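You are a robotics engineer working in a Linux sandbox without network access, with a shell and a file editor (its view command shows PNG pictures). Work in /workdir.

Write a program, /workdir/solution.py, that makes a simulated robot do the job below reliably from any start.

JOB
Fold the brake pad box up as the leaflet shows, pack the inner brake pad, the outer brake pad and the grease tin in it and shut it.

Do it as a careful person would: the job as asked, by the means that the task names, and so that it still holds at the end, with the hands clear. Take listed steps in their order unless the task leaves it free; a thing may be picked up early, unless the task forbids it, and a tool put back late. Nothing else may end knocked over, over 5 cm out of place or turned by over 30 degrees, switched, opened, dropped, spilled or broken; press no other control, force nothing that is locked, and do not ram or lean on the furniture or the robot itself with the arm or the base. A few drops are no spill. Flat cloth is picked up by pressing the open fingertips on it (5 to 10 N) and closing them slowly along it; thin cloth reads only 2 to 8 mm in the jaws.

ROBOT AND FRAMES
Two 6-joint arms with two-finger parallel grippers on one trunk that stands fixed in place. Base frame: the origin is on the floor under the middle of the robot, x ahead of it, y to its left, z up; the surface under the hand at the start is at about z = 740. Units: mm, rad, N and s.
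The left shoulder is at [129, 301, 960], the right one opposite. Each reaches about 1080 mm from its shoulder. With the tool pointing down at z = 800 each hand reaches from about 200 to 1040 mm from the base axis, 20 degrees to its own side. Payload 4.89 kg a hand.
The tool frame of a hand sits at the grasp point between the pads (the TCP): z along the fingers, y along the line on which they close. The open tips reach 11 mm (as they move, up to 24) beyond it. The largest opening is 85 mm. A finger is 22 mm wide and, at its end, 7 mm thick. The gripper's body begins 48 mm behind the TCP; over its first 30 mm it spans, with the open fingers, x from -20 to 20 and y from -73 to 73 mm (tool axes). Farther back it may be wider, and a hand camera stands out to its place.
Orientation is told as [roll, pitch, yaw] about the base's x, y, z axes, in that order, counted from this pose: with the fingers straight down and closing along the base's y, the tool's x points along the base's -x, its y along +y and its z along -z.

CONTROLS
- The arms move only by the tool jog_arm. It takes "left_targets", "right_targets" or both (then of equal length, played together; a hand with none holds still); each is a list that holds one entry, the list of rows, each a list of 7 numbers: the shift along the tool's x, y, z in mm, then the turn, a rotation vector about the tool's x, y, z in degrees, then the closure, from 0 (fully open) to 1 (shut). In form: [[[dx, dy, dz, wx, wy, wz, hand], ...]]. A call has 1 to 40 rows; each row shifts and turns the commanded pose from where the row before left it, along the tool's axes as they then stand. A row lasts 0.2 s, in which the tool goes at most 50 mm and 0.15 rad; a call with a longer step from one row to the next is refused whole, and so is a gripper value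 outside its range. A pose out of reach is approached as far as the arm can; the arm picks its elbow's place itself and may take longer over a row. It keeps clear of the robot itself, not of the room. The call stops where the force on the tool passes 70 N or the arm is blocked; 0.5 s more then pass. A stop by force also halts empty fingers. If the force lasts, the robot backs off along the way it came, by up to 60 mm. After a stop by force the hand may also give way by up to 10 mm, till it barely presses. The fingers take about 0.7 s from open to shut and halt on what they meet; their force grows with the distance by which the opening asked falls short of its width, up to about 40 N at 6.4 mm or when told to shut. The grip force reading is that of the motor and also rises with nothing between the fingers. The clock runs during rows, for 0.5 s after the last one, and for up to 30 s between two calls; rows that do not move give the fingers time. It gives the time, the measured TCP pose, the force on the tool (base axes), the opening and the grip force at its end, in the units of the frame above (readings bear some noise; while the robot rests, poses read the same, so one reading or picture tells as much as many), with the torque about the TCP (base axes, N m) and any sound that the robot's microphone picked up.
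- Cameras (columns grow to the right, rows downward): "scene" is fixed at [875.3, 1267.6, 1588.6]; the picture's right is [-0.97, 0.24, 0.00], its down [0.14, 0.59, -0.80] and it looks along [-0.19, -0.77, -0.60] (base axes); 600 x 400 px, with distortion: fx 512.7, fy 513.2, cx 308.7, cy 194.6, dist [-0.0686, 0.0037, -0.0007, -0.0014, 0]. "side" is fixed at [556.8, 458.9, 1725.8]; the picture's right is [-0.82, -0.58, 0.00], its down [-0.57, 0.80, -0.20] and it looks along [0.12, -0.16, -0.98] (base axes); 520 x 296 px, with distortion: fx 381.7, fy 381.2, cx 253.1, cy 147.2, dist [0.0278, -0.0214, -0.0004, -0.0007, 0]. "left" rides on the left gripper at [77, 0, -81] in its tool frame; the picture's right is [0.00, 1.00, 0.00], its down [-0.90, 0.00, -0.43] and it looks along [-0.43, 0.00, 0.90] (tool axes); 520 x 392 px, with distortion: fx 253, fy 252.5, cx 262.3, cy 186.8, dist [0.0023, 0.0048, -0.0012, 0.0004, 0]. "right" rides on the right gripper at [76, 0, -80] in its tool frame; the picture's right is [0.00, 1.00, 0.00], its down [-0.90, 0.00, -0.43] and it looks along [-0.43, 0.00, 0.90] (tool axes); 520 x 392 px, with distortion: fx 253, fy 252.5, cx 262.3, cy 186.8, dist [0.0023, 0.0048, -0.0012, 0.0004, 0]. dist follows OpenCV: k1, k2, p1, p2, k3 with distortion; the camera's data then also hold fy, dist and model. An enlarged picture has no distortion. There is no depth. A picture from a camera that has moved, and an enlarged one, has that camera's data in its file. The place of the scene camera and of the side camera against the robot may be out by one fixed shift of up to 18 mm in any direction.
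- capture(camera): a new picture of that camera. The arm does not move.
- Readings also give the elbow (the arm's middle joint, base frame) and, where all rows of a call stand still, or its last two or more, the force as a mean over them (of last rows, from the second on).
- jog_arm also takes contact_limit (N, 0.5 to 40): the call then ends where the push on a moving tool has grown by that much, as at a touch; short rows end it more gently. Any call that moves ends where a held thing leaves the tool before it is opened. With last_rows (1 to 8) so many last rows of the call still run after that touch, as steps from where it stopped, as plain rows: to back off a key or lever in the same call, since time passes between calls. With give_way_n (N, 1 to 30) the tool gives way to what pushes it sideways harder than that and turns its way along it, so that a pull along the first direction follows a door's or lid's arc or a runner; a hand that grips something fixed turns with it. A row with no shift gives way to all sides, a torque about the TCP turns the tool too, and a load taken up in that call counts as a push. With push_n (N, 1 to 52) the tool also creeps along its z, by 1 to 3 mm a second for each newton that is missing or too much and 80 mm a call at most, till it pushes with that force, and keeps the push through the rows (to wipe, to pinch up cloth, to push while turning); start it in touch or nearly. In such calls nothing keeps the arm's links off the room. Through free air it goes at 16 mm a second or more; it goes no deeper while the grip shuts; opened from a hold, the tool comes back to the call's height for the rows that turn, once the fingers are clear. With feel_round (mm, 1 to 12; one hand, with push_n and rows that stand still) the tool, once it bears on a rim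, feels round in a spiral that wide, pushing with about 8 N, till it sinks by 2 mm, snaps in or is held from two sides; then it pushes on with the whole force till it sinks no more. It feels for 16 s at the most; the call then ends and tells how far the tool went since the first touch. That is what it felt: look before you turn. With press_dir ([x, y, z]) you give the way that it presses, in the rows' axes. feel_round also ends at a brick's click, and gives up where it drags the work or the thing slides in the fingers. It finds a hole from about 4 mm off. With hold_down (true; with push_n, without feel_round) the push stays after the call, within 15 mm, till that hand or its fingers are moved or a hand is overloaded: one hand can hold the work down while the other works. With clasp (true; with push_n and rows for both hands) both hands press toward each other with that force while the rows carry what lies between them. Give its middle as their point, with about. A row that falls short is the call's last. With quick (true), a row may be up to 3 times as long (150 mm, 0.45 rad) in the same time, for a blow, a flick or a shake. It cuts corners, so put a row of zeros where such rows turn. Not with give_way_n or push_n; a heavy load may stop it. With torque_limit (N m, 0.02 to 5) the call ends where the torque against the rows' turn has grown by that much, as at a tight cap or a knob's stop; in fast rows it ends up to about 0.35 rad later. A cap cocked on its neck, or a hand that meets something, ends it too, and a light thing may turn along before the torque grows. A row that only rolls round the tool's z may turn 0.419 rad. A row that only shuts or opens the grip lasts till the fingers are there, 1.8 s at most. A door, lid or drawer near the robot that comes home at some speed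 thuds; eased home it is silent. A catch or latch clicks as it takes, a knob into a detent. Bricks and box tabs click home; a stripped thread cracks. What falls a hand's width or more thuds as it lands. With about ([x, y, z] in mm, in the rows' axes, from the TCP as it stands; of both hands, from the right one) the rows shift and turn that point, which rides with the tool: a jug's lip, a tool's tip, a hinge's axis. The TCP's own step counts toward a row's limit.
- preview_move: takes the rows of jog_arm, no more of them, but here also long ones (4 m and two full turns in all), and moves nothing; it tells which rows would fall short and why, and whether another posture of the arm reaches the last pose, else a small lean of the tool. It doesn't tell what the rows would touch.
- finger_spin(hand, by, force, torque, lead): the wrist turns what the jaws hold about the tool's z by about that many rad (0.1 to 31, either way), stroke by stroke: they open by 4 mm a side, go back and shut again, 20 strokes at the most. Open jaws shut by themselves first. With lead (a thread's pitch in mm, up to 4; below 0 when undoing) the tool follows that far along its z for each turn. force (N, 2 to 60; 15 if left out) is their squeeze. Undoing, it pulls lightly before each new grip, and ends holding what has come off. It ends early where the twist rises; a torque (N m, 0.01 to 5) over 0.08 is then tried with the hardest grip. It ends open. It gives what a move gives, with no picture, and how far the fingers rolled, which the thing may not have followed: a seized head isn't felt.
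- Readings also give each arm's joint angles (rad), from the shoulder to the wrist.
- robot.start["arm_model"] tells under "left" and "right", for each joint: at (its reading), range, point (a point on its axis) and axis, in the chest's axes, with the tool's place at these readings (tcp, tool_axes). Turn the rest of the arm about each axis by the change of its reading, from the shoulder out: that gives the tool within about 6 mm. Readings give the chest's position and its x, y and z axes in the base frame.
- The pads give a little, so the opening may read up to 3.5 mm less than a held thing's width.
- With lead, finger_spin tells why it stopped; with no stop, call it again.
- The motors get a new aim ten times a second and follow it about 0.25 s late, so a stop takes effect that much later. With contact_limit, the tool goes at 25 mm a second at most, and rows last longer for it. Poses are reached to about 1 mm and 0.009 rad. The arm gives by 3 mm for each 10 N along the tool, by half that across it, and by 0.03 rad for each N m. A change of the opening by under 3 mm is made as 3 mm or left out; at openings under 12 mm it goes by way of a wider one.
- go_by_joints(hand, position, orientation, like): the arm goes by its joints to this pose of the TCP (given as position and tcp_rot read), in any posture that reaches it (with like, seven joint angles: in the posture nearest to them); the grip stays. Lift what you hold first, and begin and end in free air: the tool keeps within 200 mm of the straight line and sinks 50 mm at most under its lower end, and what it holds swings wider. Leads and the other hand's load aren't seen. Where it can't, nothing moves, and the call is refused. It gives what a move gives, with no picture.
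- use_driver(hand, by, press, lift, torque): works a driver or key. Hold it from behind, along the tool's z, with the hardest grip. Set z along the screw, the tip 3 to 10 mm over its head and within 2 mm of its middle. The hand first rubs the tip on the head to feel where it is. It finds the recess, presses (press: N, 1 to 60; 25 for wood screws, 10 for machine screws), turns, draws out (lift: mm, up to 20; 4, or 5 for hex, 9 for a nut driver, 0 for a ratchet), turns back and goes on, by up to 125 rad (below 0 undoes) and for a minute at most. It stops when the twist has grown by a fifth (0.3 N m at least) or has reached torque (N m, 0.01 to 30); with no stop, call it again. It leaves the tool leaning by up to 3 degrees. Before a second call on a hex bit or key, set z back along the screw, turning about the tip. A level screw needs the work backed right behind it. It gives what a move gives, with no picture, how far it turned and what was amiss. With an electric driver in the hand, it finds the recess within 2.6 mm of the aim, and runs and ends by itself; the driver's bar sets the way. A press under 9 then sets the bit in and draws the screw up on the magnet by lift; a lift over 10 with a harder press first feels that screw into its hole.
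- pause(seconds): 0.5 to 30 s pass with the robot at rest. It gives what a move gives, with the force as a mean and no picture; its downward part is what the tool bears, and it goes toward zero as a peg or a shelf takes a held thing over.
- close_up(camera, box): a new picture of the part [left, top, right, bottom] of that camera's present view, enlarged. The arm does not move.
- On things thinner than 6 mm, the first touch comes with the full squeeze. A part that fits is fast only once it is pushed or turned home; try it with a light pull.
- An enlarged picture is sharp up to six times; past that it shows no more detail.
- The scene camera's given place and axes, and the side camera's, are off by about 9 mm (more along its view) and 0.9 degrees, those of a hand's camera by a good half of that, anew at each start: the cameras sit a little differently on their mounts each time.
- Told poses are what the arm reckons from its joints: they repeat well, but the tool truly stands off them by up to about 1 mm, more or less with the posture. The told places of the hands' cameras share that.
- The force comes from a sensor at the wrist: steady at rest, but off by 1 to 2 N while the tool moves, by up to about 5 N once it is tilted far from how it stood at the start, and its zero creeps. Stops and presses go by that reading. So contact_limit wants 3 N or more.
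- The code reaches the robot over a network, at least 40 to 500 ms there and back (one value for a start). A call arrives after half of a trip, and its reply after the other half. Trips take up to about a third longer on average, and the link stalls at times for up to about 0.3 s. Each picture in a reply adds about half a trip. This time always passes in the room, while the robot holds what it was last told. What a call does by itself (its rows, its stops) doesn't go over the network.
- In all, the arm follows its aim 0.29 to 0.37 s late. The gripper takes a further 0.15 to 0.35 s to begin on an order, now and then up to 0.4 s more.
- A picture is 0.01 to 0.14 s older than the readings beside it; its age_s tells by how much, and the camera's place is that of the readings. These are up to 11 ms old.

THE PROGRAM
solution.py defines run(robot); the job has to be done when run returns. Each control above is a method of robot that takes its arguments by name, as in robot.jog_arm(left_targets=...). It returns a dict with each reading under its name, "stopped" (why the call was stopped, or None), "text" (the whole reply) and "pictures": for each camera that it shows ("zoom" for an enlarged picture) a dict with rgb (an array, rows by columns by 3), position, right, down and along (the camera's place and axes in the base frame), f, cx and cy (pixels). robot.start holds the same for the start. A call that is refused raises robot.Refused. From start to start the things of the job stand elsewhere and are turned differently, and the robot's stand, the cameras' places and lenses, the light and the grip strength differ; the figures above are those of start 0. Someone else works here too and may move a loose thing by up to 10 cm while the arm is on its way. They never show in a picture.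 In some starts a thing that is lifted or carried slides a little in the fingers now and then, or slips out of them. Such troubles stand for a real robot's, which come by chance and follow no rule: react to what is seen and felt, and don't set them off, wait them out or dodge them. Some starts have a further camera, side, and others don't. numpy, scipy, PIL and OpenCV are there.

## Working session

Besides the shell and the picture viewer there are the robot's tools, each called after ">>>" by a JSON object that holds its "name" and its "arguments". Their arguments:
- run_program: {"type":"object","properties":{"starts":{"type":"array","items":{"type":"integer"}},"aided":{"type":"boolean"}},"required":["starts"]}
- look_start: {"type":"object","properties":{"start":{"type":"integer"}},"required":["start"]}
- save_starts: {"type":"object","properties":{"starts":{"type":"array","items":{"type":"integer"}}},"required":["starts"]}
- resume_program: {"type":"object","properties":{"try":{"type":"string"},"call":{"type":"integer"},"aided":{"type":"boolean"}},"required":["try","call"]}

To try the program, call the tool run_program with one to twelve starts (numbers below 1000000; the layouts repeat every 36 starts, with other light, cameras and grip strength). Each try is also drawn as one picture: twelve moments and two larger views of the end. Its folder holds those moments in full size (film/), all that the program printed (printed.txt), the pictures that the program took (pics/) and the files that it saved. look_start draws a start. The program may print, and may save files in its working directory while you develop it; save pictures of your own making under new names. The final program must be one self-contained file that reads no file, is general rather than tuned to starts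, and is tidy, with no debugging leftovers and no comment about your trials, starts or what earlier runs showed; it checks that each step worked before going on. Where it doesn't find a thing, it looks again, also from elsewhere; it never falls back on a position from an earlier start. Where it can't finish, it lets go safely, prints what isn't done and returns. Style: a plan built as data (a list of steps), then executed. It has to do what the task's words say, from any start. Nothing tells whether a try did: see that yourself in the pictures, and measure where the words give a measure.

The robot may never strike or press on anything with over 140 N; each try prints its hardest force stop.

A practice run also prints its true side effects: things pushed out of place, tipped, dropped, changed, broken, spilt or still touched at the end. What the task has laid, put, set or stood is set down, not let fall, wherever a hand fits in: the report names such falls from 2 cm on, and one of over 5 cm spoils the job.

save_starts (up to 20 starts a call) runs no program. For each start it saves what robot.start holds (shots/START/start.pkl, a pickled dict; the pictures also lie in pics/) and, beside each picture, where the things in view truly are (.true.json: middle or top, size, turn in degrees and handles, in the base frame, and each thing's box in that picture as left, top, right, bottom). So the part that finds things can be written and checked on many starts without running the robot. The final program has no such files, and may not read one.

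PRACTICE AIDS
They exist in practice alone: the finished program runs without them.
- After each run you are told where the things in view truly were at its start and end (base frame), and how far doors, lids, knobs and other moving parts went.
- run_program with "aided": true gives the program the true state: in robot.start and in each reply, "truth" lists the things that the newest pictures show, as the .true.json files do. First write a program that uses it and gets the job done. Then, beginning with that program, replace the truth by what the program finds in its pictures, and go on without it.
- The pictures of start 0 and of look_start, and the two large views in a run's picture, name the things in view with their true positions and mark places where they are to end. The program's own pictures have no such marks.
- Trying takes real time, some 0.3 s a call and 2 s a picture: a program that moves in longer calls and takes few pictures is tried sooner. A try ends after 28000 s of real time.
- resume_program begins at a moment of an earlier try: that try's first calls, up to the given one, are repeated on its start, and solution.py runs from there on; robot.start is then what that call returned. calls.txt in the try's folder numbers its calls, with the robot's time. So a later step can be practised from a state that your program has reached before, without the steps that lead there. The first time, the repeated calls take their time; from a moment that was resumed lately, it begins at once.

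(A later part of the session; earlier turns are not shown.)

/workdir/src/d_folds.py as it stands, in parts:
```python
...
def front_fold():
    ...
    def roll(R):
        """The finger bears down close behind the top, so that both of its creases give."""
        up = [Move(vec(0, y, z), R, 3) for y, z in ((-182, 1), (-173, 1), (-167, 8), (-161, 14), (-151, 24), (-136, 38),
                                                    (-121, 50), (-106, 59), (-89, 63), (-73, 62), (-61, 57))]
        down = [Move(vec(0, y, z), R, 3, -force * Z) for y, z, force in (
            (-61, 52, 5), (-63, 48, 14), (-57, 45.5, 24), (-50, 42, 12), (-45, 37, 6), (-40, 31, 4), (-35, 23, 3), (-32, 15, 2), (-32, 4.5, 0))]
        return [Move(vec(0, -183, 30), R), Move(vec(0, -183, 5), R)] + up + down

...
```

```bash
cd /workdir; sed -i 's/(-61, 52, 5), (-63, 48, 14), (-57, 45.5, 24), (-50, 42, 12), (-45, 37, 6)/(-56, 50, 5), (-50, 42, 12), (-45, 37, 6)/' src/d_folds.py; cat src/d_folds.py
```

```text
# ---------------------------------------------------------------- how each fold is made
# A fold is a list of actions in the box frame. One hand works, the other holds the box down.

NO_PUSH = np.zeros(3)
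Move = namedtuple('Move', 'tip R step push', defaults=(8, NO_PUSH))   # push: force put on the card there
Feel = namedtuple('Feel', 'push along')     # settle on that force; the touch tells where the card is
Press = namedtuple('Press', 'push low high seconds')    # settle on that force at a height within these
Brace = namedtuple('Brace', 'push')         # the holding hand's force from here on
Sweep = namedtuple('Sweep', 'moves limit')  # moves that give up if something jams
Lift = namedtuple('Lift', 'moves stages rest out')      # grip an edge and rise, till it stays on the finger
Shove = namedtuple('Shove', 'end')          # push the inner wall's foot forward till the tip is at this y
Seat = namedtuple('Seat', 'moves')          # repeat till the tabs are heard to click home
Dwell = namedtuple('Dwell', 'seconds')
Fold = namedtuple('Fold', 'facings actions spots stages')


def either_way(out):
    return [tool(out), tool(-out)]


def raise_edge(hinge, out, length, R, forces=((36, 20), (52, 10)), checks=(36,), top=52, clear=6, angle=0):
    """Lift a panel that lies flat, or nearly, by pressing a finger's side on its free edge and swinging up.

    forces are pairs of an angle and the force along the panel there; checks are the angles
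    at which the edge has to be felt on the finger still.
    """
    def beside(reach, z):
        return hinge + out * (reach + FINGER) + z * Z

    def swung(t):
        push = -np.interp(t, *zip(*forces)) * (cos(t) * out + sin(t) * Z) - 3 * Z
        return Move(beside(length * cos(t), length * (sin(t) - sin(angle))), R, 4, push)
    edge, squeeze, start = length * cos(angle), -forces[0][1] * out - 4 * Z, Move(beside(length + clear, 12), R)
    first = [start, Move(beside(length + clear, 3), R, 5), Move(beside(length + clear, 0), R, 1.5, -4 * Z),
             Feel(-4 * Z, Z), Move(beside(length + clear, .8), R), Move(beside(edge, .8), R, 4),
             Move(beside(edge, 0), R, 1.5, -8 * Z), Feel(-8 * Z, Z),
             Move(beside(edge, 0), R, 2, squeeze), Feel(squeeze, None)]
    swing = np.arange(angle, top + 1, 2)
    *stages, rest = ([swung(t) for t in part] for part in np.split(swing, np.searchsorted(swing, checks, 'right')))
    away = Move(beside(length + 8, length * sin(top) - 4), R)
    return [start, Brace(5 * out - 45 * Z), Lift(first, stages, rest + [Dwell(1.5), away], out)]


def push_over(hinge, out, length, R, end, radius):
    """Push a panel that stands off the table on to the angle end."""
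    def behind(t):
        if t < 90:
            reach, z = length * cos(t) + 1.5 * sin(t), max(2, (radius + 1.5) * sin(t) - (90 - t) / 4)
        else:
            reach, z = radius * cos(t) + 1.5 * sin(t), 1.5 + radius * sin(t) - 1.5 * cos(t)
        return Move(hinge + out * (reach + FINGER) + z * Z, R, 6)
    return [Move(hinge + out * (length + 8 + FINGER) + 3 * Z, R)] + [behind(t) for t in range(10, end + 1, 5)]


def side_fold(s):
    """Card springs back, so the side is creased far past upright."""
    hinge, out = 91.5 * s * X, s * X

    def actions(R, angles):
        lift = raise_edge(hinge, out, 43, R) if angles[SIDE_NAME[s] + 'side'] < 7 else []
        press = -23 * Z - 5 * out
        return lift + push_over(hinge, out, 43, R, 150, 33) + [
            Move(hinge - 20 * out + 13 * Z, R, 3, press), Press(press, 6, 20, 6),
            Move(hinge - 19 * out + 20 * Z, R), Move(hinge + 2 * out + 36 * Z, R), Move(hinge + 25 * out + 45 * Z, R)]
    return Fold(either_way(out), actions, [(-s * x, y) for x in (40, 20) for y in (0, -35, 35)],
                [{SIDE_NAME[s] + 'side': t} for t in (90, 160)])


def ear_fold(s):
    """Swing in both ears of a side, then stand the side upright again."""
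    def actions(R, angles):
        done = [Move(vec(s * 130, 0, 62), R), Brace(-30 * Z)]
        for e, ear in ((-1, 'front ear'), (1, 'back ear')):
            def behind(t, z=None):
                ahead, back = e * cos(t) * Y - s * sin(t) * X, e * sin(t) * Y + s * cos(t) * X
                z = np.interp(t, (50, 95), (7, 24)) if z is None else z
                offset = 35 * ahead + (1.5 + FINGER * abs(cos(t)) + 10 * abs(sin(t))) * back
                return Move(vec(s * 91.5, e * 70.7, z) + offset, R, 12)
            if angles[SIDE_NAME[s] + ear] < 70:
                done += [behind(-85, 62), behind(-85), Sweep([behind(t) for t in range(-80, 161, 10)], 12),
                         Dwell(1.5), behind(135), behind(110), behind(110, 62)]
        return done + [Move(vec(s * x, 0, z), R, step) for x, z, step in (
            (126, 62, 20), (126, 28, 12), (108, 28, 8), (101, 28, 2), (101, 28, 2), (120, 28, 4), (120, 62, 12))]
    return Fold(either_way(s * X), actions, [(-s * x, y) for x in (40, 20) for y in (0, -25, 25)], [{}])


def front_fold():
    """Roll the wall top and the inner wall over the ears and seat the tabs in their slots."""
    def roll(R):
        """The finger bears down close behind the top, so that both of its creases give."""
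        up = [Move(vec(0, y, z), R, 3) for y, z in ((-182, 1), (-173, 1), (-167, 8), (-161, 14), (-151, 24), (-136, 38),
                                                    (-121, 50), (-106, 59), (-89, 63), (-73, 62), (-61, 57))]
        down = [Move(vec(0, y, z), R, 3, -force * Z) for y, z, force in (
            (-56, 50, 5), (-50, 42, 12), (-45, 37, 6), (-40, 31, 4), (-35, 23, 3), (-32, 15, 2), (-32, 4.5, 0))]
        return [Move(vec(0, -183, 30), R), Move(vec(0, -183, 5), R)] + up + down

    def roll_again(R):
        """Creases that have been folded once are soft: a leant finger's corner draws the wall along."""
        over = [Move(vec(0, y + FINGER * cos(lean), z + FINGER * sin(lean)), tool(R[:, 0], -Y, lean), 3)
                for y, z, lean in ((-95, 33, 28), (-95, 44, 28), (-86, 46, 28), (-77, 46.5, 28), (-67, 44.5, 28),
                                   (-61, 40, 24), (-56, 36, 16), (-51, 30, 8), (-46, 22, 0), (-43, 14, 0), (-43, 4.5, 0))]
        return [Move(vec(0, -150, 30), R), Brace(-30 * Z), Sweep(push_over(-74 * Y, -Y, 47, R, 90, 38)[1:] + over, 30)]

    def actions(R, angles):
        bent = angles['front wall'] + angles['wall top'] + angles['inner wall']
        done = raise_edge(-117 * Y, -Y, 47, R, ((8, 17), (28, 7)), (20, 56), 56) if bent < 12 else []
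        done += roll(R) if bent < 75 else roll_again(R)
        stroke = [Move(vec(0, y, z), R, 1.5, vec(0, -ahead, up)) for y, z, ahead, up in (
            (-50, 9, 12, 6), (-52, 15, 12, 5), (-54.4, 16.6, 19, 3), (-54.7, 15.5, 24, -12), (-54.7, 9.3, 24, -14))]
        return done + [Brace(10 * Y - 48 * Z), Shove(-47), Seat(stroke + [Dwell(.5)]),
                       Move(vec(0, -48, 9), R, 3), Brace(-30 * Z), Move(vec(0, -44, 60), R),
                       Move(vec(0, -70, 58), R), Move(vec(0, -70, 46), R, 3, -22 * Z), Press(-22 * Z, 43, 49.5, 2),
                       Move(vec(0, -70, 62), R, 4)]
    return Fold(either_way(-Y), actions, [(x, 40) for x in (0, -20, 20, -40, 40)], [{}])


def wing_fold(s):
    """Crease the wing flat, then ease it back to just past upright so that it slips inside the side."""
    hinge, out = vec(87 * s, 200, 0), s * X

    def actions(R, angles):
        lift = raise_edge(hinge, out, 34.7, R) if angles[SIDE_NAME[s] + 'wing'] < 7 else []
        return lift + push_over(hinge, out, 34.7, R, 150, 25.5) + [
            Move(hinge - 20 * out + 14 * Z, R, 3), Move(hinge - 20 * out + 6.5 * Z, R, 3, -14 * Z),
            Press(-14 * Z, 5, 12, 6)] + [Move(hinge + x * out + z * Z, R, step) for x, z, step in (
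                (-20, 14, 8), (0, 30, 8), (20, 46, 8), (-30, 46, 15), (-30, 25, 8), (-16, 25, 3), (-16, 25, 3),
                (-28, 25, 4), (-28, 50, 12))]
    return Fold(either_way(out), actions, [(-s * x, y) for x in (40, 20) for y in (190, 160, 220)],
                [{SIDE_NAME[s] + 'wing': t} for t in (90, 170)])


def flap_fold():
    """The flap is left springy: its press on the front wall is what keeps the lid shut."""
    def actions(R, angles):
        lift = raise_edge(255 * Y, Y, 34.5, R) if angles['flap'] < 7 else []
        return lift + push_over(255 * Y, Y, 34.5, R, 115, 26) + [Move(vec(0, 305, 32), R, 10)]
    return Fold(either_way(Y), actions, [(x, y) for x in (0, -30, 30) for y in (150, 175)], [{'flap': 110}])


def lid_lift():
    """Crease the lid on the back wall, which opens a gap under it."""
    def actions(R, angles):
        lift = raise_edge(117 * Y, Y, 139.5, R, ((2, 11), (22, 8)), (21,), 58, 26, np.clip(angles['lid'], 0, 12))
        return lift + [Move(vec(0, 300, 115), R, 12)]
    return Fold(either_way(Y), actions, [(x, -30) for x in (0, -35, 35)], [{'lid': 56}])


def lid_root(wall):
    return vec(0, 74 + 43 * cos(wall), 1.5 + 43 * sin(wall))


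def on_lid(wall, lid, radius, offset=1.5):
    """The point outside the lid at this distance from its crease."""
    t = wall + lid
    return lid_root(wall) + radius * vec(0, cos(t), sin(t)) + offset * vec(0, sin(t), -cos(t))


def back_fold():
    """A leant finger slips under the lid's side edge and swings it up with the back wall."""
    def actions(R, angles):
        s, gap = np.sign(R[0, 0]), max(angles['lid'] + 2 * angles['back wall'], 15)

        def corner(x, y, z, step=5):
            return Move(vec(s * x, y, max(z, 13.5)) + FINGER * R[:, 0], R, step)

        def under(wall, lid, depth):
            t = wall + lid
            _, y, z = on_lid(wall, lid, radius, 1.5 + 13 * sin(t) + max(depth * 1.43 * cos(t), 4 * cos(t)))
            return corner(87 - depth, y, z)
        radius = np.clip(19 / np.tan(np.radians(min(gap, 30))), 40, 80)
        y = 130 + radius
        return [corner(108, y, 45), Brace(-25 * Z), corner(104, y, 13.5), corner(79, y, 13.5)] + [
            under(*k) for k in ((5, 25, 9), (12, 27, 10), (22, 30, 11), (34, 33, 12), (46, 36, 13), (57, 38, 14),
                                (66, 40, 14))] + [Dwell(5)] + [
            under(*k, 14) for k in ((55, 34), (42, 28), (30, 24))] + [corner(125, 165, 50, 10)]
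    return Fold([tool(s * X, s * X, 35) for s in (-1, 1)], actions, [(x, -35) for x in (0, -35, 35)],
                [{'back wall': wall, 'lid': 40} for wall in (30, 68)])


def lid_finger(wall, lid, radius, lean):
    R = tool(Y, Y, lean)
    return Move(on_lid(wall, lid, radius) + FINGER * R[:, 0], R, 4)


def flap_finger(y, z, lean=9):
    R = tool(-Y, -Y, lean)
    return Move(vec(0, y, z) + FINGER * R[:, 0], R, 8)


# Shutting: one finger swings the lid over while the other backs the box, then both tuck the flap in.
# The finger starts high on the lid, so that the gripper's body stays above the flap.
LID_WAIT = Move(vec(0, 255, 72), tool(Y, Y, 12))
LID_SWING = [lid_finger(60, 40, 70, 20)._replace(step=5)] + [lid_finger(*k) for k in (
    (64, 39, 48, 25), (70, 35, 30, 25), (78, 33, 30, 25), (88, 34, 31, 25),
    (89, 36, 50, 24), (90, 42, 64, 22), (90, 55, 68, 20), (90, 66, 70, 18))]
LID_TUCK = [lid_finger(90, lid, 70 + (lid - 66) / 7, 18)
            for lid in (66, 66, 66, 66, 66, 66, 66, 66, 67, 68.5, 70, 71.5, 73, 75, 77, 79, 80.5, 81, 81)]
FLAP_TUCK = [flap_finger(*k) for k in (
    (-84, 80), (-81, 76), (-79, 71.5), (-76.5, 67), (-73.5, 62.5), (-70, 58.5), (-66, 55), (-63, 52), (-61.5, 50),
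    (-61, 49), (-61, 49), (-61, 49), (-61, 49), (-61, 49), (-61, 49), (-61, 49), (-62.5, 49), (-70, 49.5), (-90, 52))]
FLAP_WAIT = flap_finger(-118, 62)
BACKSTOP = [flap_finger(-98, 28, 26), flap_finger(-77, 26, 26)]
FLAP_REACH = [flap_finger(-102, 30, 26), flap_finger(-104, 80), flap_finger(-90, 82)]
LID_PRESS = [lid_finger(90, 86, 74, 14), lid_finger(90, 88.7, 75, 12)]
```

```bash
cd /workdir; cat src/g_job.py
```

```text
# ---------------------------------------------------------------- the job

OVERVIEWS = [{'left': (vec(x, left, 1090), tool(-X, -X, lean)), 'right': (vec(x, right, 1090), tool(-X, -X, lean))}
             for x, left, right, lean in ((480, 350, -150, 0), (560, 520, 100, 10), (560, 100, -320, 10))]
OVERDRAW = 1.2
# Where a camera best stands: on a cone of some angle about an axis of the box frame.
FROM_ABOVE, ASLANT, FROM_BEHIND, FROM_LOW = (Z, 0), (Z, 22), (vec(0, .7, 1), 0), (Z, 52)


class Job:
    def __init__(self, robot):
        self.robot, self.arms, self.room = robot, Arms(robot), Room()
        self.cameras = {name: Camera(5, .5) if name in HANDS else Camera(12, .9) for name in robot.start['pictures']}
        self.pressing, self.held = set(), {}
        self.creased, self.named, self.packed, self.done, self.tried = [], set(), [], [], []

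    # ------------------------------------------------------------ getting about

    def route(self, hand, pose, winding=False):
        """A free way to the pose, or None; the other hand makes way if it has nothing to do."""
        arms, other = self.arms, OTHER[hand]

        def leg(start, goal):
            return plan_route(self.room, hand, start, goal, arms.posture(other).balls[0], self.held.get(hand), winding)[1]

        def plan():
            direct = leg(arms.aim[hand], pose)
            if direct or hand in self.held:
                return direct
            legs = leg(arms.aim[hand], REST[hand]), leg(REST[hand], pose)
            return legs[0] + legs[1] if all(legs) else None
        arms.aim[hand] = arms.pose(hand)
        near = between(Posture(hand, *stack([pose])).balls, arms.posture(other).balls)[0] < 30
        poses = None if near and self.is_idle(other) else plan()
        if poses is None and self.is_idle(other):
            self.part(other)
            poses = plan()
        return poses

    def follow(self, hand, poses):
        if poses is None:
            raise Trouble(f'the {hand} arm has no free way')
        if hand not in self.held:
            self.arms.closure[hand] = 1.
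        self.arms.play({hand: poses})

    def travel(self, hand, pose):
        self.follow(hand, self.route(hand, pose) or self.route(hand, pose, winding=True))

    def part(self, hand):
        """Send a hand to its rest; where the arms bar each other's way, they first edge apart."""
        arms, room = self.arms, self.room
        for mover in 3 * (hand, OTHER[hand]):
            if self.is_idle(hand) and self.is_idle(mover):
                arms.aim[mover], other = arms.pose(mover), arms.posture(OTHER[mover]).balls[0]
                poses = (plan_route(room, mover, arms.aim[mover], REST[mover], other)[1]
                         or side_step(room, mover, arms.aim[mover], other))
                if poses:
                    self.follow(mover, poses)

    def is_idle(self, hand):
        return hand not in self.pressing and hand not in self.held and not self.is_resting(hand)

    def is_resting(self, hand):
        return np.linalg.norm(self.arms.pose(hand)[0] - REST[hand][0]) < 20

    def rest(self, hand):
        if not self.is_resting(hand):
            self.travel(hand, REST[hand])

    def approach(self, hand, pose, above=45, width=0):
        """Come down on a pose from above, stopping at any touch on the way."""
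        if self.is_idle(OTHER[hand]):
            self.part(OTHER[hand])
        self.travel(hand, (pose[0] + above * Z, pose[1]))
        self.arms.open(hand, width)
        self.arms.true_up(hand)
        self.arms.go(hand, (*pose, 8), limit=6)

    def press_on(self, hand, pose, force):
        """Set a hand's fingertips down at the pose and bear on what is there."""
        self.approach(hand, (pose[0] + 6 * Z, pose[1]), above=50)
        self.pressing.add(hand)
        self.arms.nudge(hand, -8 * Z, 2)
        self.arms.settle(hand, -force * Z, Z)
        if self.arms.push(hand)[2] > -force / 2 or abs(self.arms.pose(hand)[0][2] - pose[0][2]) > 6:
            raise Trouble(f'the {hand} hand came down at the wrong height')

    def lift_off(self, hand):
        if -self.arms.push(hand)[2] > 12:
            self.arms.settle(hand, -4 * Z, rounds=1)
        self.arms.go(hand, *[(self.arms.aim[hand][0] + up * Z, self.arms.aim[hand][1], step)
                             for up, step in ((8, 4), (60, 20))])
        self.pressing.discard(hand)

    def slide(self, contacts, places, force):
        """Draw something through the places with fingertips that bear on it."""
        def tips(place):
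            return {hand: resting_on(place.to_base(spot), R) for hand, (spot, R) in contacts.items()}
        for hand in HANDS:
            if hand not in contacts:
                self.rest(hand)
        for hand, pose in tips(places[0]).items():
            self.press_on(hand, pose, force)
        for i in range(0, len(places) - 1, 2):
            start, end = tips(places[i]), tips(places[min(i + 2, len(places) - 1)])
            rows = int(max(np.linalg.norm(end[hand][0] - start[hand][0]) for hand in contacts) / 6) + 1
            self.arms.play({hand: [(self.arms.aim[hand][0] + (end[hand][0] - start[hand][0]) * (k + 1) / rows, R)
                                   for k in range(rows)] for hand, (_, R) in contacts.items()})
            for hand in contacts:
                if np.hypot(*self.arms.push(hand)[:2]) > force + 4:
                    raise Trouble('the slide met something')
                self.arms.settle(hand, -force * Z, Z, rounds=1)
        for hand in contacts:
            self.lift_off(hand)

    # ------------------------------------------------------------ looking

    def capture(self, camera):
        picture = self.robot.capture(camera=camera)['pictures'][camera]
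        return View(picture, self.cameras[camera], [self.arms.posture(hand).balls[0] for hand in HANDS])

    def go_look(self, hands, points, distance, cost=None, others=None):
        """Take one of these hands to where it sees the points well; gives that hand."""
        middle, ways = points.mean(0), []
        for hand in hands:
            def price(eyes, Rs):
                return angle_to(Rs, self.arms.pose(hand)[1]) / 20 + (cost(eyes, Rs) if cost else slant(eyes - middle, Z) / 2)
            idle = len(hands) > 1 and self.is_idle(OTHER[hand])
            other = RESTING[OTHER[hand]] if idle else self.arms.posture(OTHER[hand]).balls
            balls = other if others is None else np.concatenate([other, others])
            ways += [(*way, hand) for way in viewpoints(self.room, hand, points, balls, distance, price)]
        for _, pose, hand in sorted(ways, key=lambda way: -way[0]):
            if len(hands) > 1 and self.is_idle(OTHER[hand]):
                self.rest(OTHER[hand])
            poses = self.route(hand, pose)
            if poses:
                self.follow(hand, poses)
                return hand
        raise Trouble('no hand can get a view')

    def box_points(self):
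        return self.room.card()[1::7]

    def see_box(self, view, guesses=(), unsure=(), least=.75):
        """Update the box's place and the unsure creases from a view; gives how far it has moved."""
        room = self.room
        found = sight_box(view, room.box, [room.angles, *guesses], self.creased, unsure)
        if found.share < least:
            raise Trouble("the box isn't seen where it should be")
        moved = np.linalg.norm(found.place.to_base(RIMS['floor']) - room.box.to_base(RIMS['floor']), axis=-1).max()
        room.box = found.place
        room.angles.update({name: found.angles[name] for name in unsure})
        return moved

    def look_at_box(self, hands=HANDS, guesses=(), unsure=(), sight=FROM_ABOVE):
        """Find the box with a hand's camera, from other sides and from farther off if need be."""
        box, (axis, slope), eyes_before = self.room.box, sight, []
        for distance, least in ((340, .85), (380, .85), (430, .75), (480, .6)):
            def cost(eyes, Rs):
                return abs(slant(eyes - box.origin, box.axes @ axis) - slope) / 2 + sum(
                    np.maximum(200 - np.linalg.norm(eyes - eye, axis=1), 0) / 5 for eye in eyes_before)
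            view = self.capture(self.go_look(hands, self.box_points(), distance, cost))
            try:
                return self.see_box(view, guesses, unsure, least)
            except Trouble:
                eyes_before.append(view.position)
        raise Trouble("the box isn't found")

    def survey(self):
        """Find the blank, the table, the leaflet and the three things."""
        for poses in [{}] + OVERVIEWS:
            for hand, pose in poses.items():
                self.travel(hand, pose)
            if self.take_in({name: self.capture(name) for name in self.cameras}):
                return
        raise Trouble("the blank, the table, the leaflet and the parts aren't all seen")

    def take_in(self, views):
        room, near = self.room, [views[hand] for hand in HANDS]
        fixed = [view for name, view in views.items() if name not in HANDS]
        rough, score = max((find_blank([view]) for view in views.values()), key=lambda match: match[1])
        box = max((sight_box(view, rough, [FLAT]) for view in near), key=lambda sighting: sighting.share)
        if score < .6 or box.share < .6:
            return False
        for view in fixed:
            view.camera.error = np.zeros(6)
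            apparent = sight_box(view, box.place, [FLAT]).place
            view.camera.error[:3] = (box.place.origin - apparent.origin) @ view.told_axes
            fit_outline([view] + near, box.place, FLAT, cameras=[view.camera])
        table, table_score = find_table([views['scene']] + near, box.place)
        leaflet, leaflet_score = find_leaflet(views['scene'], table)
        if table_score < .3 or leaflet_score < .1:
            return False
        room.box, room.table, room.leaflet = box.place, table, leaflet
        for solid, names in ((PAD, (INNER, OUTER)), (TIN, (GREASE,))):
            places = []
            for view in [views['scene']] + list(views.values()):
                for place in self.spot(view, solid, table.origin, 500):
                    if all(np.linalg.norm(place.origin - known.origin) > 42 for known in places):
                        places.append(place)
            room.things.update(zip(names, places))
        return len(room.things) == len(SOLIDS)

    def spot(self, view, solid, middle, half):
        """Places on the table or in the box at which the view shows such a thing, but for packed ones."""
        room = self.room
        ignored = [room.leaflet.to_base(LEAFLET_CORNERS)]
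        berths = [room.box.to_base(BERTHS[name][0]) for name in self.packed]
        return [place for place in spot_things(view, solid, middle * (1, 1, 0) + TABLE_Z * Z, half, ignored)
                if room.from_table_edge(place.origin) > 10
                and all(np.linalg.norm(place.origin - berth) > 25 for berth in berths)]

    def look_at_thing(self, name):
        """Find a thing exactly, near where it was or else wherever a camera shows one."""
        room, solid = self.room, SOLIDS[name]

        def leads():
            yield room.things[name].origin, 220
            if solid is PAD and name not in self.named:
                yield room.things[name].origin, 220
            yield room.things[name].origin, 380
            for camera in self.cameras.keys() - set(HANDS):
                for hand in HANDS:
                    self.rest(hand)
                for place in self.spot(self.capture(camera), solid, room.table.origin, 500):
                    yield place.origin, 260
            for x in (0, -280, 280):
                yield room.table.to_base(x * X), 450
        for middle, distance in leads():
            around = middle + raised([distance * .3 * heading(t)[:2] for t in range(0, 360, 45)], 0)
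            hand = self.go_look(HANDS, around, distance)
            view = self.capture(hand)
            places = self.spot(view, solid, middle, int(.8 * distance))
            for place in sorted(places, key=lambda place: np.linalg.norm(place.origin - middle)):
                in_box = (abs(room.box.to_local(place.origin)[:2]) < (91, 74)).all()
                place, score = sight_thing(view, solid, Place(place.origin + in_box * CARD * Z, place.yaw))
                if score > .55 and (solid is TIN or self.name_pad(hand, view, place) == name):
                    room.things[name] = place
                    return
        raise Trouble(f"the {name} isn't found")

    def name_pad(self, hand, view, place):
        """Read a pad's label in a close-up and note its place under that name."""
        uv = view.project(np.concatenate(placed(PAD, place)))
        box = np.clip([*(uv.min(0) - 6), *(uv.max(0) + 6)], 0, np.tile(view.seen.shape[::-1], 2))
        zoom = self.robot.close_up(camera=hand, box=[int(k) for k in box])['pictures']['zoom']
        name, lead = read_label(View(zoom, self.cameras[hand], []), place)
        things, other = self.room.things, OUTER if name == INNER else INNER
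        if lead < .04 or name in self.packed:
            return None
        if other in things and not self.named and (np.linalg.norm(things[other].origin - place.origin)
                                                   < np.linalg.norm(things[name].origin - place.origin)):
            things[other] = things[name]
        things[name], self.named = place, {INNER, OUTER}
        return name

    def calibrate(self):
        """Learn how the hands' cameras sit, from views of the flat blank from several sides."""
        room, views = self.room, []
        for hand in HANDS:
            self.rest(OTHER[hand])
            before = []

            def cost(eyes, Rs):
                return slant(eyes - room.box.origin, Z) / 4 - np.min([
                    np.minimum(angle_to(Rs, R), 150) / 4 + np.minimum(np.linalg.norm(eyes - eye, axis=1), 250) / 12
                    for eye, R in before] or [0], axis=0)
            for _ in range(3):
                views.append(self.capture(self.go_look([hand], self.box_points(), 340, cost)))
                before.append((views[-1].position, self.arms.pose(hand)[1]))
        self.see_box(views[-1])
        cameras = [self.cameras[hand] for hand in HANDS]
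        found = fit_outline(views, room.box, FLAT, cameras=cameras, reaches=(18, 12, 5, 3))
        if found.share < .85:
            for camera in cameras:
                camera.error = np.zeros(6)
            raise Trouble("the views of the blank don't agree")
        for camera in cameras:
            camera.known = True
        room.box = found.place

    # ------------------------------------------------------------ making room

    def choosers(self):
        """The ways to do each of the steps that are still to come."""
        angles, choosers = dict(self.room.angles), [Shutter()]
        for step in PLAN:
            if step.fold and step.name not in self.done:
                choosers.append(Chooser(step.fold, angles))
< truncated lines 293-323 >
...(end.origin - start.origin))[:2], OVERDRAW * (end.yaw - start.yaw))
        drawn = way_of_box(start, beyond)[turning]
        self.slide(box_presses(room, drawn, turning, self.packed), drawn, 30 if self.packed else 15)
        room.box = end
        self.look_at_box()

    def clear_away(self, name, keep_off):
        """Set a thing down off these points, unless it turns out to lie elsewhere."""
        was = self.room.things[name].origin
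        self.look_at_thing(name)
        if np.linalg.norm(self.room.things[name].origin - was) < 30:
            self.draw_near(name)
            hand, grasp, pose = clearing(self.room, name, keep_off)
            self.pick_up(name, hand, grasp)
            self.set_down(hand, pose)

    def draw_near(self, name):
        """Slide a thing that can't be grasped where it lies."""
        for _ in range(4):
            if best_grasp(self.room, name, self.room.things[name]) > 4:
                return
            contacts, places = thing_slide(self.room, name)
            self.slide(contacts, places, 9 if SOLIDS[name] is PAD else 6)
            self.room.things[name] = places[-1]
            self.look_at_thing(name)
        raise Trouble(f'the {name} stays out of reach')

    # ------------------------------------------------------------ folding

    def perform(self, hand, actions, shift=0):
        """Carry out a fold's actions while the other hand holds the box.

        shift is how far from its seen place the card was felt to be; it is given back.
        """
        arms, box = self.arms, self.room.box
        give = arms.posture(hand).compliance()

        def path(moves):
            return [(box.to_base(tip) + shift + give @ box.axes @ push, box.axes @ R, step) for tip, R, step, push in moves]
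        for kind, group in itertools.groupby(actions, type):
            action, *more = group
            if kind is Move:
                arms.go(hand, *path([action] + more))
            elif kind is Sweep:
                arms.go(hand, *path(action.moves), limit=action.limit)
            elif kind is Lift:
                shift = self.lift_edge(hand, action)
            elif kind is Shove:
                self.shove(hand, action.end, shift)
            elif kind is Seat:
                for _ in range(3):
                    self.perform(hand, action.moves, shift)
                    if arms.clicks >= 2:
                        break
            elif kind is Dwell:
                arms.wait(action.seconds)
            elif kind is Brace:
                arms.settle(OTHER[hand], box.axes @ action.push)
            elif kind is Feel:
                along = None if action.along is None else box.axes @ action.along
                shift = shift + arms.settle(hand, box.axes @ action.push, along)
                if np.linalg.norm(shift) > 10:
                    raise Trouble("the finger doesn't meet the card where it should")
            elif kind is Press:
                arms.settle(hand, box.axes @ action.push, Z)
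                arms.wait(action.seconds)
                if not action.low < box.to_local(arms.pose(hand)[0])[2] < action.high:
                    raise Trouble("the fold doesn't go home")
        return shift

    def lift_edge(self, hand, lift):
        """Gives how far from its seen place the edge was felt."""
        arms, box = self.arms, self.room.box
        out, touch = box.axes @ lift.out, box.to_base(moves_of(lift.moves)[-1].tip)

        def stays_on(moves, shift):
            self.perform(hand, moves, shift)
            return -arms.push(hand) @ out > 3
        for firmer in (0, .7, 1.4, 2.1):
            shift = self.perform(hand, lift.moves) - firmer * out
            felt = (arms.pose(hand)[0] - touch) @ out * out
            if all(stays_on(moves, shift) for moves in lift.stages):
                self.perform(hand, lift.rest, shift)
                return felt
            self.perform(hand, lift.rest[-1:], shift)
        raise Trouble('the edge keeps slipping off the finger')

    def shove(self, hand, end, shift):
        """The finger lifts a little as it pushes, so that the tabs ride over the floor."""
        arms, box = self.arms, self.room.box
        give, arms.clicks = arms.posture(hand).compliance(), 0
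        for _ in range(16):
            _, back, up = arms.push(hand) @ box.axes
            if box.to_local(arms.pose(hand)[0] - shift)[1] < end:
                if back > -4:
                    raise Trouble('the inner wall has slipped from the finger')
                return
            if back < -32:
                break
            arms.nudge(hand, -2.5 * box.axes[:, 1] + give @ Z * np.clip(-.15 * back - up, -4, 6), 1.5)
        raise Trouble('the inner wall jams')

    def choose(self, chooser, wanted=4):
        """The best way to do a step here; the box is moved first if none has the wanted margin."""
        room = self.room
        if min(chooser.best(room, room.box)[0], on_table(room, room.box, [chooser])) < wanted:
            self.make_room()
        way = chooser.best(room, room.box, tried=self.tried)
        if way[0] < 0:
            raise Trouble('the hands have no room for this step')
        return way[1:]

    def crease(self, step):
        room = self.room
        hand, actions, hold = self.choose(Chooser(step.fold, room.angles))
        holder = OTHER[hand]
        self.tried.append((hand, tuple(actions[0].R[:, 0])))
        self.press_on(holder, room.box.pose(hold), 15)
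        if self.look_at_box([hand]) > 12:
            raise Trouble('the box has been moved')
        self.creased += [name for name in step.leaves if name not in self.creased]
        self.approach(hand, room.box.pose(actions[0][:2]))
        self.pressing.add(hand)
        self.perform(hand, actions[1:])
        self.pressing.discard(hand)
        before, room.angles = room.angles, {**room.angles, **step.leaves}
        self.rest(hand)
        self.lift_off(holder)
        self.look_at_box([holder], [before], step.wanted, step.sight)

    # ------------------------------------------------------------ packing and shutting

    def pick_up(self, name, hand, grasp):
        arms = self.arms
        self.rest(OTHER[hand])
        self.approach(hand, grasp, width=GRASP_OPENING)
        arms.open(hand, 0)
        if not 40 < arms.opening(hand) < 50:
            arms.open(hand, GRASP_OPENING)
            raise Trouble(f"the {name} isn't in the jaws")
        self.held[hand] = name
        arms.nudge(hand, (CARRY_HEIGHT + 30 * (grasp[0][2] > TABLE_Z)) * Z, 8)

    def check_grip(self, hand):
        if not 40 < self.arms.opening(hand) < 50:
            raise Trouble(f'the {self.held[hand]} has left the jaws')

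    def let_down(self, hand, tip, R):
        """Lower what a hand holds till it stands with its foot at the tip's height, and let go."""
        arms = self.arms
        arms.true_up(hand)
        self.check_grip(hand)
        arms.probe(hand, tip - 2 * Z, R, 5)
        if arms.pose(hand)[0][2] > tip[2] + 13:
            raise Trouble(f'the {self.held[hand]} meets something on its way down')
        self.check_grip(hand)
        arms.open(hand, arms.opening(hand) + 7)
        self.room.things[self.held.pop(hand)] = Place(tip + Z, bearing(R[:, 0]))
        arms.nudge(hand, 70 * Z, 12)

    def set_down(self, hand, pose):
        self.travel(hand, lifted(pose))
        self.let_down(hand, *pose)

    def pack(self, name):
        room, arms = self.room, self.arms
        self.look_at_thing(name)
        self.draw_near(name)
        hand, grasp, doorstep, berth = packing(room, name)
        self.pick_up(name, hand, grasp)
        self.travel(hand, lifted(doorstep))
        stops = [room.box.to_local(doorstep[0]) + 80 * Z, berth[0] + 80 * Z, berth[0]]
        crossing = Posture(hand, *room.box.pose(stack([(tip, berth[1]) for tip in stops]))).balls
        watcher = self.go_look([OTHER[hand]], self.box_points(), 340, others=crossing)
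        if self.see_box(self.capture(watcher)) > 15:
            raise Trouble('the box has been moved')
        self.check_grip(hand)
        (tip, _), (low, R) = arms.pose(hand), room.box.pose(berth)
        arms.go(hand, *[(over * (1, 1, 0) + (TABLE_Z + CROSS_HEIGHT) * Z, R, step) for over, step in ((tip, 12), (low, 25))])
        self.let_down(hand, low - Z, R)
        arms.go(hand, (tip + 45 * Z, R, 25))
        place, score = sight_thing(self.capture(watcher), SOLIDS[name], Place(low, bearing(R[:, 0])))
        if score < .4:
            raise Trouble(f"the {name} isn't seen in its place in the box")
        del room.things[name]
        self.packed.append(name)

    def shut(self):
        room, arms = self.room, self.arms
        self.look_at_box()
        swinger, = self.choose(Shutter(), 0)
        tucker = OTHER[swinger]
        self.rest(swinger)
        self.approach(tucker, room.box.pose(FLAP_WAIT[:2]))
        self.pressing.add(tucker)
        self.approach(swinger, room.box.pose(LID_WAIT[:2]), above=20)
        self.pressing.add(swinger)
        if self.see_box(self.capture(tucker)) > 10:
            raise Trouble('the box has been moved')

        def path(moves):
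            return [room.box.pose(move[:3]) for move in moves]
        arms.go(tucker, *path(BACKSTOP))
        arms.go(swinger, *path(LID_SWING), limit=10)
        arms.go(tucker, *path(FLAP_REACH))
        arms.play({swinger: [move[:2] for move in path(LID_TUCK)], tucker: [move[:2] for move in path(FLAP_TUCK)]}, 20)
        arms.go(tucker, *path([flap_finger(-130, 70)]))
        arms.go(swinger, *path(LID_PRESS), limit=8)
        arms.wait(6)
        self.lift_off(swinger)
        self.pressing.clear()
        before, room.angles = room.angles, {**room.angles, **SHUT}
        self.look_at_box(guesses=[before], unsure=SHUT, sight=FROM_LOW)
        if room.angles['back wall'] + room.angles['lid'] < 174:
            raise Trouble('the lid stands ajar')

    # ------------------------------------------------------------ trouble

    def back_off(self):
        """Take the load off both hands and draw them up out of the work."""
        arms = self.arms
        self.pressing.clear()
        for hand in 2 * sorted(HANDS, key=lambda hand: np.linalg.norm(arms.push(hand))):
            tip, R = arms.pose(hand)
            if hand in self.held and not 40 < arms.opening(hand) < 50:
                self.room.things[self.held.pop(hand)] = Place(tip * (1, 1, 0) + TABLE_Z * Z, bearing(R[:, 0]))
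            if tip[2] < TABLE_Z + 80:
                with contextlib.suppress(Trouble):
                    arms.go(hand, (tip, R, 4), (tip + (TABLE_Z + 85 - tip[2]) * Z, R, 12))

    def let_go(self):
        """Get out of the work, and set down on the table what is held."""
        self.back_off()
        for hand, name in list(self.held.items()):
            ways = parkings(self.room, name, hand, self.arms.pose(hand), self.room.card())
            pose = next((pose for _, pose in ways if self.route(hand, lifted(pose))), None)
            if pose is None:
                raise Trouble(f'there is no free place for the {name}')
            self.set_down(hand, pose)

    def recover(self, step):
        """Get clear, and see how the box now lies and how far the step's creases have come."""
        self.let_go()
        if self.room.table is not None:
            unsure = [name for name in {**step.leaves, **step.wanted} if name in self.creased]
            self.look_at_box(HANDS, [{**self.room.angles, **step.leaves}], unsure, step.sight)

    def leave(self):
        self.let_go()
        for hand in HANDS:
            self.rest(hand)


# ---------------------------------------------------------------- the plan

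Step = namedtuple('Step', 'name do wanted fold leaves sight', defaults=({}, None, {}, FROM_ABOVE))
SHUT = {'back wall': 88, 'lid': 92, 'flap': 85}


def folding(name, fold_, leaves, wanted, sight=ASLANT):
    """A step that makes a fold, the angles that it should leave, and the ranges that count as done."""
    step = Step(name, lambda job: job.crease(step), wanted, fold_, leaves, sight)
    return step


def side_up(s):
    side = SIDE_NAME[s]
    return folding(f'fold up the {side}side', side_fold(s),
                   {side + 'side': 95, side + 'front ear': -44, side + 'back ear': -44}, {side + 'side': (84, 112)})


def ears_in(s):
    side = SIDE_NAME[s]
    return folding(f'fold in the {side}ears', ear_fold(s), {side + 'side': 92, side + 'front ear': 87, side + 'back ear': 87},
                   {side + 'side': (82, 105), side + 'front ear': (65, 125), side + 'back ear': (65, 125)})


def wing_in(s):
    wing = SIDE_NAME[s] + 'wing'
    return folding(f"fold the lid's {wing}", wing_fold(s), {wing: 96}, {wing: (92, 110)})


def pack_step(name):
    return Step(f'pack the {name}', lambda job: job.pack(name))


PLAN = [
    Step('find the blank and the parts', Job.survey),
    Step('slide the blank within reach', Job.make_room),
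    Step("learn how the hands' cameras sit", Job.calibrate),
    side_up(-1), side_up(1), ears_in(-1), ears_in(1),
    folding('fold up the front wall and roll it over the ears', front_fold(),
            {'front wall': 90, 'wall top': 90, 'inner wall': 90}, {'front wall': (82, 100)}),
    wing_in(-1), wing_in(1),
    folding("fold the lid's flap", flap_fold(), {'flap': 60}, {'flap': (44, 80)}, FROM_BEHIND),
    folding('crease the lid', lid_lift(), {'lid': 18}, {'lid': (11, 45)}, FROM_BEHIND),
    folding('raise the back wall', back_fold(), {'back wall': 33, 'lid': 20}, {'back wall': (20, 70)}, FROM_BEHIND),
    Step('make sure of room for shutting', lambda job: job.choose(Shutter(), 10)),
    pack_step(INNER), pack_step(OUTER), pack_step(GREASE),
    Step('shut the lid and tuck in its flap', Job.shut, {'back wall': (80, 100), 'lid': (83, 105)},
         leaves=SHUT, sight=FROM_LOW),
]
ATTEMPTS = 8


def carry_out(job, step):
    """Try a step till it is seen to have worked; gives what went wrong last, or None."""
    job.tried.clear()
    troubled = False
    for _ in range(ATTEMPTS):
        try:
            if troubled:
                job.recover(step)
            troubled = False
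            step.do(job)
            amiss = [name for name, (low, high) in step.wanted.items() if not low <= job.room.angles[name] <= high]
            if not amiss:
                return None
            reason = ', '.join(f'the {name} stands at {job.room.angles[name]:.0f} degrees' for name in amiss)
        except Exception as trouble:
            reason, troubled = str(trouble), True
        print(f'{step.name}: {reason}')
    return reason


def run(robot):
    job = Job(robot)
    for step in PLAN:
        if carry_out(job, step):
            print('Not done:', '; '.join(left.name for left in PLAN if left.name not in job.done))
            break
        job.done.append(step.name)
    else:
        print('The box is folded, packed and shut.')
    with contextlib.suppress(Trouble, robot.Refused):
        job.leave()
```

```bash
cd /workdir; cat exp.sh; cat tmp/fx.py tmp/fx2.py tmp/e2.py; cat src/z_dev.py
```

```text
#!/bin/bash
# exp.sh run step < code defining exp(j)
cd /workdir; ./mk.sh - $1 $2; cat - >> solution.py; printf '\ndef _run(robot):\n    exp(Job(robot))\n' >> solution.py; python -c "import solution"
def ang(j,tag,h,cap=True):
    f=set()
    for c in (h,'side','scene') if cap else (): j.robot.capture(camera=c); f|=j.robot.fresh
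    B=j.room.box; a=j.arms
    j.robot.log('@',tag,' '.join(f"{''.join(w[0] for w in k.split())}{j.robot.truth[k]['now']:.0f}" for k in ('front wall','wall top','inner wall','left side','right side','left front ear','right front ear') if k in f),'tip',B.to_local(a.pose(h)[0])[1:],'F',(a.push(h)@B.axes)[1:])
def prep(j):
    room=j.room; step=PLAN[7]
    hand, actions, hold = j.choose(Chooser(step.fold, room.angles)); holder=OTHER[hand]
    j.press_on(holder, room.box.pose(hold), 15); j.look_at_box([hand])
    j.approach(hand, room.box.pose(actions[0][:2])); j.pressing.add(hand)
    j.perform(hand, actions[1:2]); return hand,actions
def roll_moves(j,hand):
    B=j.room.box; R=B.axes.T@j.arms.pose(hand)[1]; f=PLAN[7].fold
    R=min(f.facings,key=lambda Q:np.linalg.norm(Q-R))
    acts=f.actions(R,{**j.room.angles,'wall top':20})
    k=[i for i,x in enumerate(acts) if isinstance(x,Brace)][0]
    return acts[:k],acts[k:]
def adopt(j):
    a=j.arms
    for h in HANDS:
        a.zero[h]=np.zeros(3); t,R=a.pose(h); a.aim[h]=(t+a.posture(h).compliance()@a.push(h)*(np.linalg.norm(a.push(h))>4),R)
def shove_logged(j,h,sh,end=-47):
    arms, box = j.arms, j.room.box
    give, arms.clicks = arms.posture(h).compliance(), 0
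    for k in range(16):
        _, back, up = arms.push(h) @ box.axes
        if k%2==0: ang(j,f'shove {k}',h)
        if box.to_local(arms.pose(h)[0] - sh)[1] < end or back<-32: break
        arms.nudge(h, -2.5 * box.axes[:, 1] + give @ Z * np.clip(-.15 * back - up, -4, 6), 1.5)
def exp(j):
    a=j.arms; room=j.room; step=PLAN[7]; room.angles.update(ANG)
    hand, actions, hold = j.choose(Chooser(step.fold, room.angles)); holder=OTHER[hand]
    j.press_on(holder, room.box.pose(hold), 15); j.look_at_box([hand])
    j.approach(hand, room.box.pose(actions[0][:2])); j.pressing.add(hand); ang(j,'start',hand)
    k=[i for i,x in enumerate(actions) if isinstance(x,Shove)][0]
    for x in actions[1:k]:
        if isinstance(x,Sweep):
            j.perform(hand,[x._replace(moves=x.moves[:-11])]); ang(j,'up',hand)
            for m in x.moves[-11:]: j.perform(hand,[x._replace(moves=[m])]); ang(j,str(m.tip[1:]),hand)
        else:
            j.perform(hand,[x])
            if isinstance(x,Move) and x.tip[1]>-125: ang(j,str(x.tip[1:]),hand)
    shove_logged(j,hand,0); ang(j,'shoved',hand)
    j.perform(hand,actions[k+1:]); ang(j,f'end {a.clicks}',hand)


# ================================================================ DEV HOOK
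import pickle as _pk, time as _time, traceback as _tb, base64 as _b64
np.set_printoptions(suppress=True, precision=1, linewidth=200)
_RESUME = None
_STOP = None
#@@
_N = {'left lid wing': 'left wing', 'right lid wing': 'right wing', 'lid flap': 'flap'}
class _Rob:
    def __init__(s, robot):
        s.r = robot; s.start = robot.start; s.Refused = robot.Refused; s.n = 0; s.t = robot.start['t']; s.truth = {}; s.f = open('log.txt', 'w'); s.caps = 0
        s.note(robot.start)
    def log(s, *a): print(f'[{s.n} {s.t:.0f}]', *a, file=s.f, flush=True)
    def note(s, r):
        s.t = r.get('t', s.t); s.fresh = set()
        for t in r.get('truth') or []:
            k = t['name'].replace('brake pad box ', ''); k = _N.get(k, k); s.truth[k] = t; s.fresh.add(k)
        for l in r.get('text', '').split('\n'):
            if 'sound' in l.lower() or 'heard' in l.lower(): s.log('SOUND', l)
    def __getattr__(s, name):
        def call(**kw):
            try: r = getattr(s.r, name)(**kw)
            except s.Refused as e: s.n += 1; s.log('REFUSED', e); raise
            s.n += 1; s.note(r); return r
        return call
def _pl(p): return None if p is None else (p.origin.tolist(), float(p.yaw))
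def _lp(p): return None if p is None else Place(np.array(p[0]), p[1])
def _state(j):
    r = j.room
    return dict(box=_pl(r.box), table=_pl(r.table), leaflet=_pl(r.leaflet), angles={k: float(v) for k, v in r.angles.items()}, things={k: _pl(v) for k, v in r.things.items()},
                cams={k: (c.error.tolist(), None if c.table_colour is None else c.table_colour.tolist()) for k, c in j.cameras.items()}, creased=list(j.creased), named=list(j.named), packed=list(j.packed), done=list(j.done),
                aim={h: (j.arms.aim[h][0].tolist(), j.arms.aim[h][1].tolist()) for h in HANDS}, closure={h: float(v) for h, v in j.arms.closure.items()}, zero={h: v.tolist() for h, v in j.arms.zero.items()}, n=j.robot.n)
def _load(j, d):
    r = j.room; r.box, r.table, r.leaflet = _lp(d['box']), _lp(d['table']), _lp(d['leaflet']); r.angles = d['angles']; r.things = {k: _lp(v) for k, v in d['things'].items()}
    j.cameras = {}
    for k, (e, c) in d['cams'].items():
        j.cameras[k] = Camera(5, .5) if k in HANDS else Camera(12, .9); j.cameras[k].error = np.array(e); j.cameras[k].table_colour = None if c is None else np.array(c, np.float32)
    for h in HANDS: j.cameras[h].known = len(d['done']) > 2
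    j.creased, j.named, j.packed, j.done = d['creased'], set(d['named']), d['packed'], d['done']
    j.arms.aim = {h: (np.array(a), np.array(b)) for h, (a, b) in d['aim'].items()}; j.arms.closure = d['closure']; j.arms.zero = {h: np.array(v) for h, v in d['zero'].items()}; j.robot.n = d['n']
def _truebox(R):
    t = R.truth.get('brake pad box')
    if not t: return None
    return Place(vec(*t['centre'][:2], 740), t['yaw'])
def _cmp(j):
    R, r = j.robot, j.room; t = _truebox(R); s = f'box {r.box.origin[:2]} {r.box.yaw:.1f}'
    if t: s += f' err {t.to_local(r.box.origin)[:2]} {wrap(r.box.yaw - t.yaw):.1f}'
    return s + ' | ' + ' '.join(f"{''.join(w[0] for w in k.split()) if ' ' in k else k}={r.angles[k]:.0f}" + (f"/{R.truth[k]['now']:.0f}" + '?' * (k not in R.fresh) if k in R.truth else '') for k in PANELS
                                if k in j.creased or abs(R.truth.get(k, {}).get('now', 0)) > 3)
def _wrap(cls, name, after=None, before=None):
    old = getattr(cls, name)
    def new(self, *a, **k):
        if before: before(self, *a, **k)
        out = old(self, *a, **k)
        if after: after(self, out, *a, **k)
        return out
    setattr(cls, name, new)
def _cap(j, view, camera):
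    R = j.robot; R.caps += 1; p = dict(view.picture); p['rgb'] = cv2.imencode('.png', p['rgb'])[1].tobytes()
    _pk.dump(dict(picture=p, camera=camera, state=_state(j), balls=[j.arms.posture(h).balls[0] for h in HANDS], truth={k: R.truth[k] for k in R.truth}, fresh=R.fresh, poses={h: j.arms.pose(h) for h in HANDS}), open(f'cap{R.n:03d}.pkl', 'wb'))
_wrap(Job, 'capture', _cap)
_wrap(Job, 'see_box', lambda j, out, *a, **k: j.robot.log(f'see share {_LAST[0].share:.2f} moved {out:.1f}', _cmp(j)))
def _thing(j, out, name):
    p, t = j.room.things[name], j.robot.truth.get(name)
    j.robot.log('thing', name, p.origin, round(p.yaw, 1), *(['err', p.origin[:2] - t['centre'][:2], round((p.yaw - t['yaw'] + 90) % 180 - 90, 1)] if t else []))
_wrap(Job, 'look_at_thing', _thing)
_wrap(Job, 'slide', None, lambda j, c, places, f: j.robot.log('slide', list(c), f, places[0].origin[:2], round(places[0].yaw), '->', places[-1].origin[:2], round(places[-1].yaw)))
_JOB = [None]; _LAST = [None]
def _play(a, out, paths, limit=None):
    j = _JOB[0]; b = j.room.box
    for h in paths:
        tip = a.pose(h)[0]
        if b is not None and tip[2] < 870: j.robot.log('    ', h, len(paths[h]), 'tip', b.to_local(tip), 'aim', b.to_local(a.aim[h][0]), 'push', a.push(h) @ b.axes, 'other', a.push(OTHER[h]) @ b.axes, f'w {a.opening(h):.0f}')
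_wrap(Arms, 'play', _play)
def _logged(name, show):
    old = globals()[name]
    def new(*a, **k):
        t0 = _time.process_time(); out = old(*a, **k); show(out, _time.process_time() - t0, *a); return out
    globals()[name] = new
def _sb(out, dt, *a): _LAST[0] = out; (out.share < .8 or dt > 4) and _JOB[0].robot.log(f'  sight_box share {out.share:.2f} cpu {dt:.1f}')
_logged('sight_box', _sb)
_logged('sight_thing', lambda out, dt, v, s, p: _JOB[0].robot.log(f'  sight_thing {out[0].origin} {out[0].yaw:.1f} score {out[1]:.2f} from {p.origin} {p.yaw:.1f}'))
_logged('read_label', lambda out, dt, *a: _JOB[0].robot.log('  label', out))
_logged('work_place', lambda out, dt, *a: _JOB[0].robot.log('  work_place', out, f'cpu {dt:.1f}'))
_init = Trouble.__init__
def _tr(self, *a):
    _init(self, *a); j = _JOB[0]
    if not j or 'changed by as much' in a[0] and 'probe' in [f.name for f in _tb.extract_stack()]: return
    j.robot.log('TROUBLE', a[0][:70], [f.name for f in _tb.extract_stack()[-7:-1] if f.name != 'new'])
    if 'fell short' in a[0] or 'stopped in' in a[0]:
        P = {h: j.arms.posture(h) for h in HANDS}
        j.robot.log('   why', [l[:200] for l in j.arms.reading['text'].split('\n') if ':' not in l[:28] and 'joints allow' not in l][:3], 'gap', between(P['left'].balls, P['right'].balls).round())
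        for h in HANDS: j.robot.log('   ', h, 'at', j.arms.pose(h)[0], 'local', j.room.box and j.room.box.to_local(j.arms.pose(h)[0]), 'z', j.arms.pose(h)[1][:, 2].round(2).tolist(), 'roll', P[h].roll.round(), 'slack', P[h].slack.round(), 'push', j.arms.push(h))
Trouble.__init__ = _tr
_jobinit = Job.__init__
def _ji(self, robot):
    _jobinit(self, robot); _JOB[0] = self
    if _RESUME: _load(self, _RESUME)
Job.__init__ = _ji
_carry = carry_out
class _Stop(Exception): pass
def carry_out(job, step):
    if step.name in job.done:
        job.done.remove(step.name); job.done.sort(key=[s.name for s in PLAN].index); return None
    i = [s.name for s in PLAN].index(step.name); R = job.robot
    if _STOP is not None and i > _STOP: raise _Stop
    _pk.dump(_state(job), open(f'state{i:02d}.pkl', 'wb')); R.log('=====', i, step.name)
    def do(job):
        try: _do(job)
        except Trouble: raise
        except Exception: R.log('BUG', _tb.format_exc()); print('BUG', _tb.format_exc()[-500:]); raise
    _do = step.do
    out = _carry(job, step._replace(do=do))
    if i == 0 and job.room.table: R.log('table', job.room.table, 'leaflet', job.room.leaflet, job.room.things, _cmp(job))
    if i == 2: R.log('cams', {h: job.cameras[h].error for h in HANDS}, _cmp(job))
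    return out
_run = run
def run(robot):
    R = _Rob(robot)
    try: _run(R)
    except _Stop: pass
    except Exception: R.log(_tb.format_exc()); print(_tb.format_exc()[-900:])
    R.log('END cpu', round(_time.process_time()))
```

```bash
cd /workdir; (cat tmp/fx.py tmp/fx2.py tmp/e2.py; echo "ANG={'front wall':49,'wall top':3,'inner wall':57}") | ./exp.sh 85_46 c269
```

```text
runs/085_start46 call 269
```

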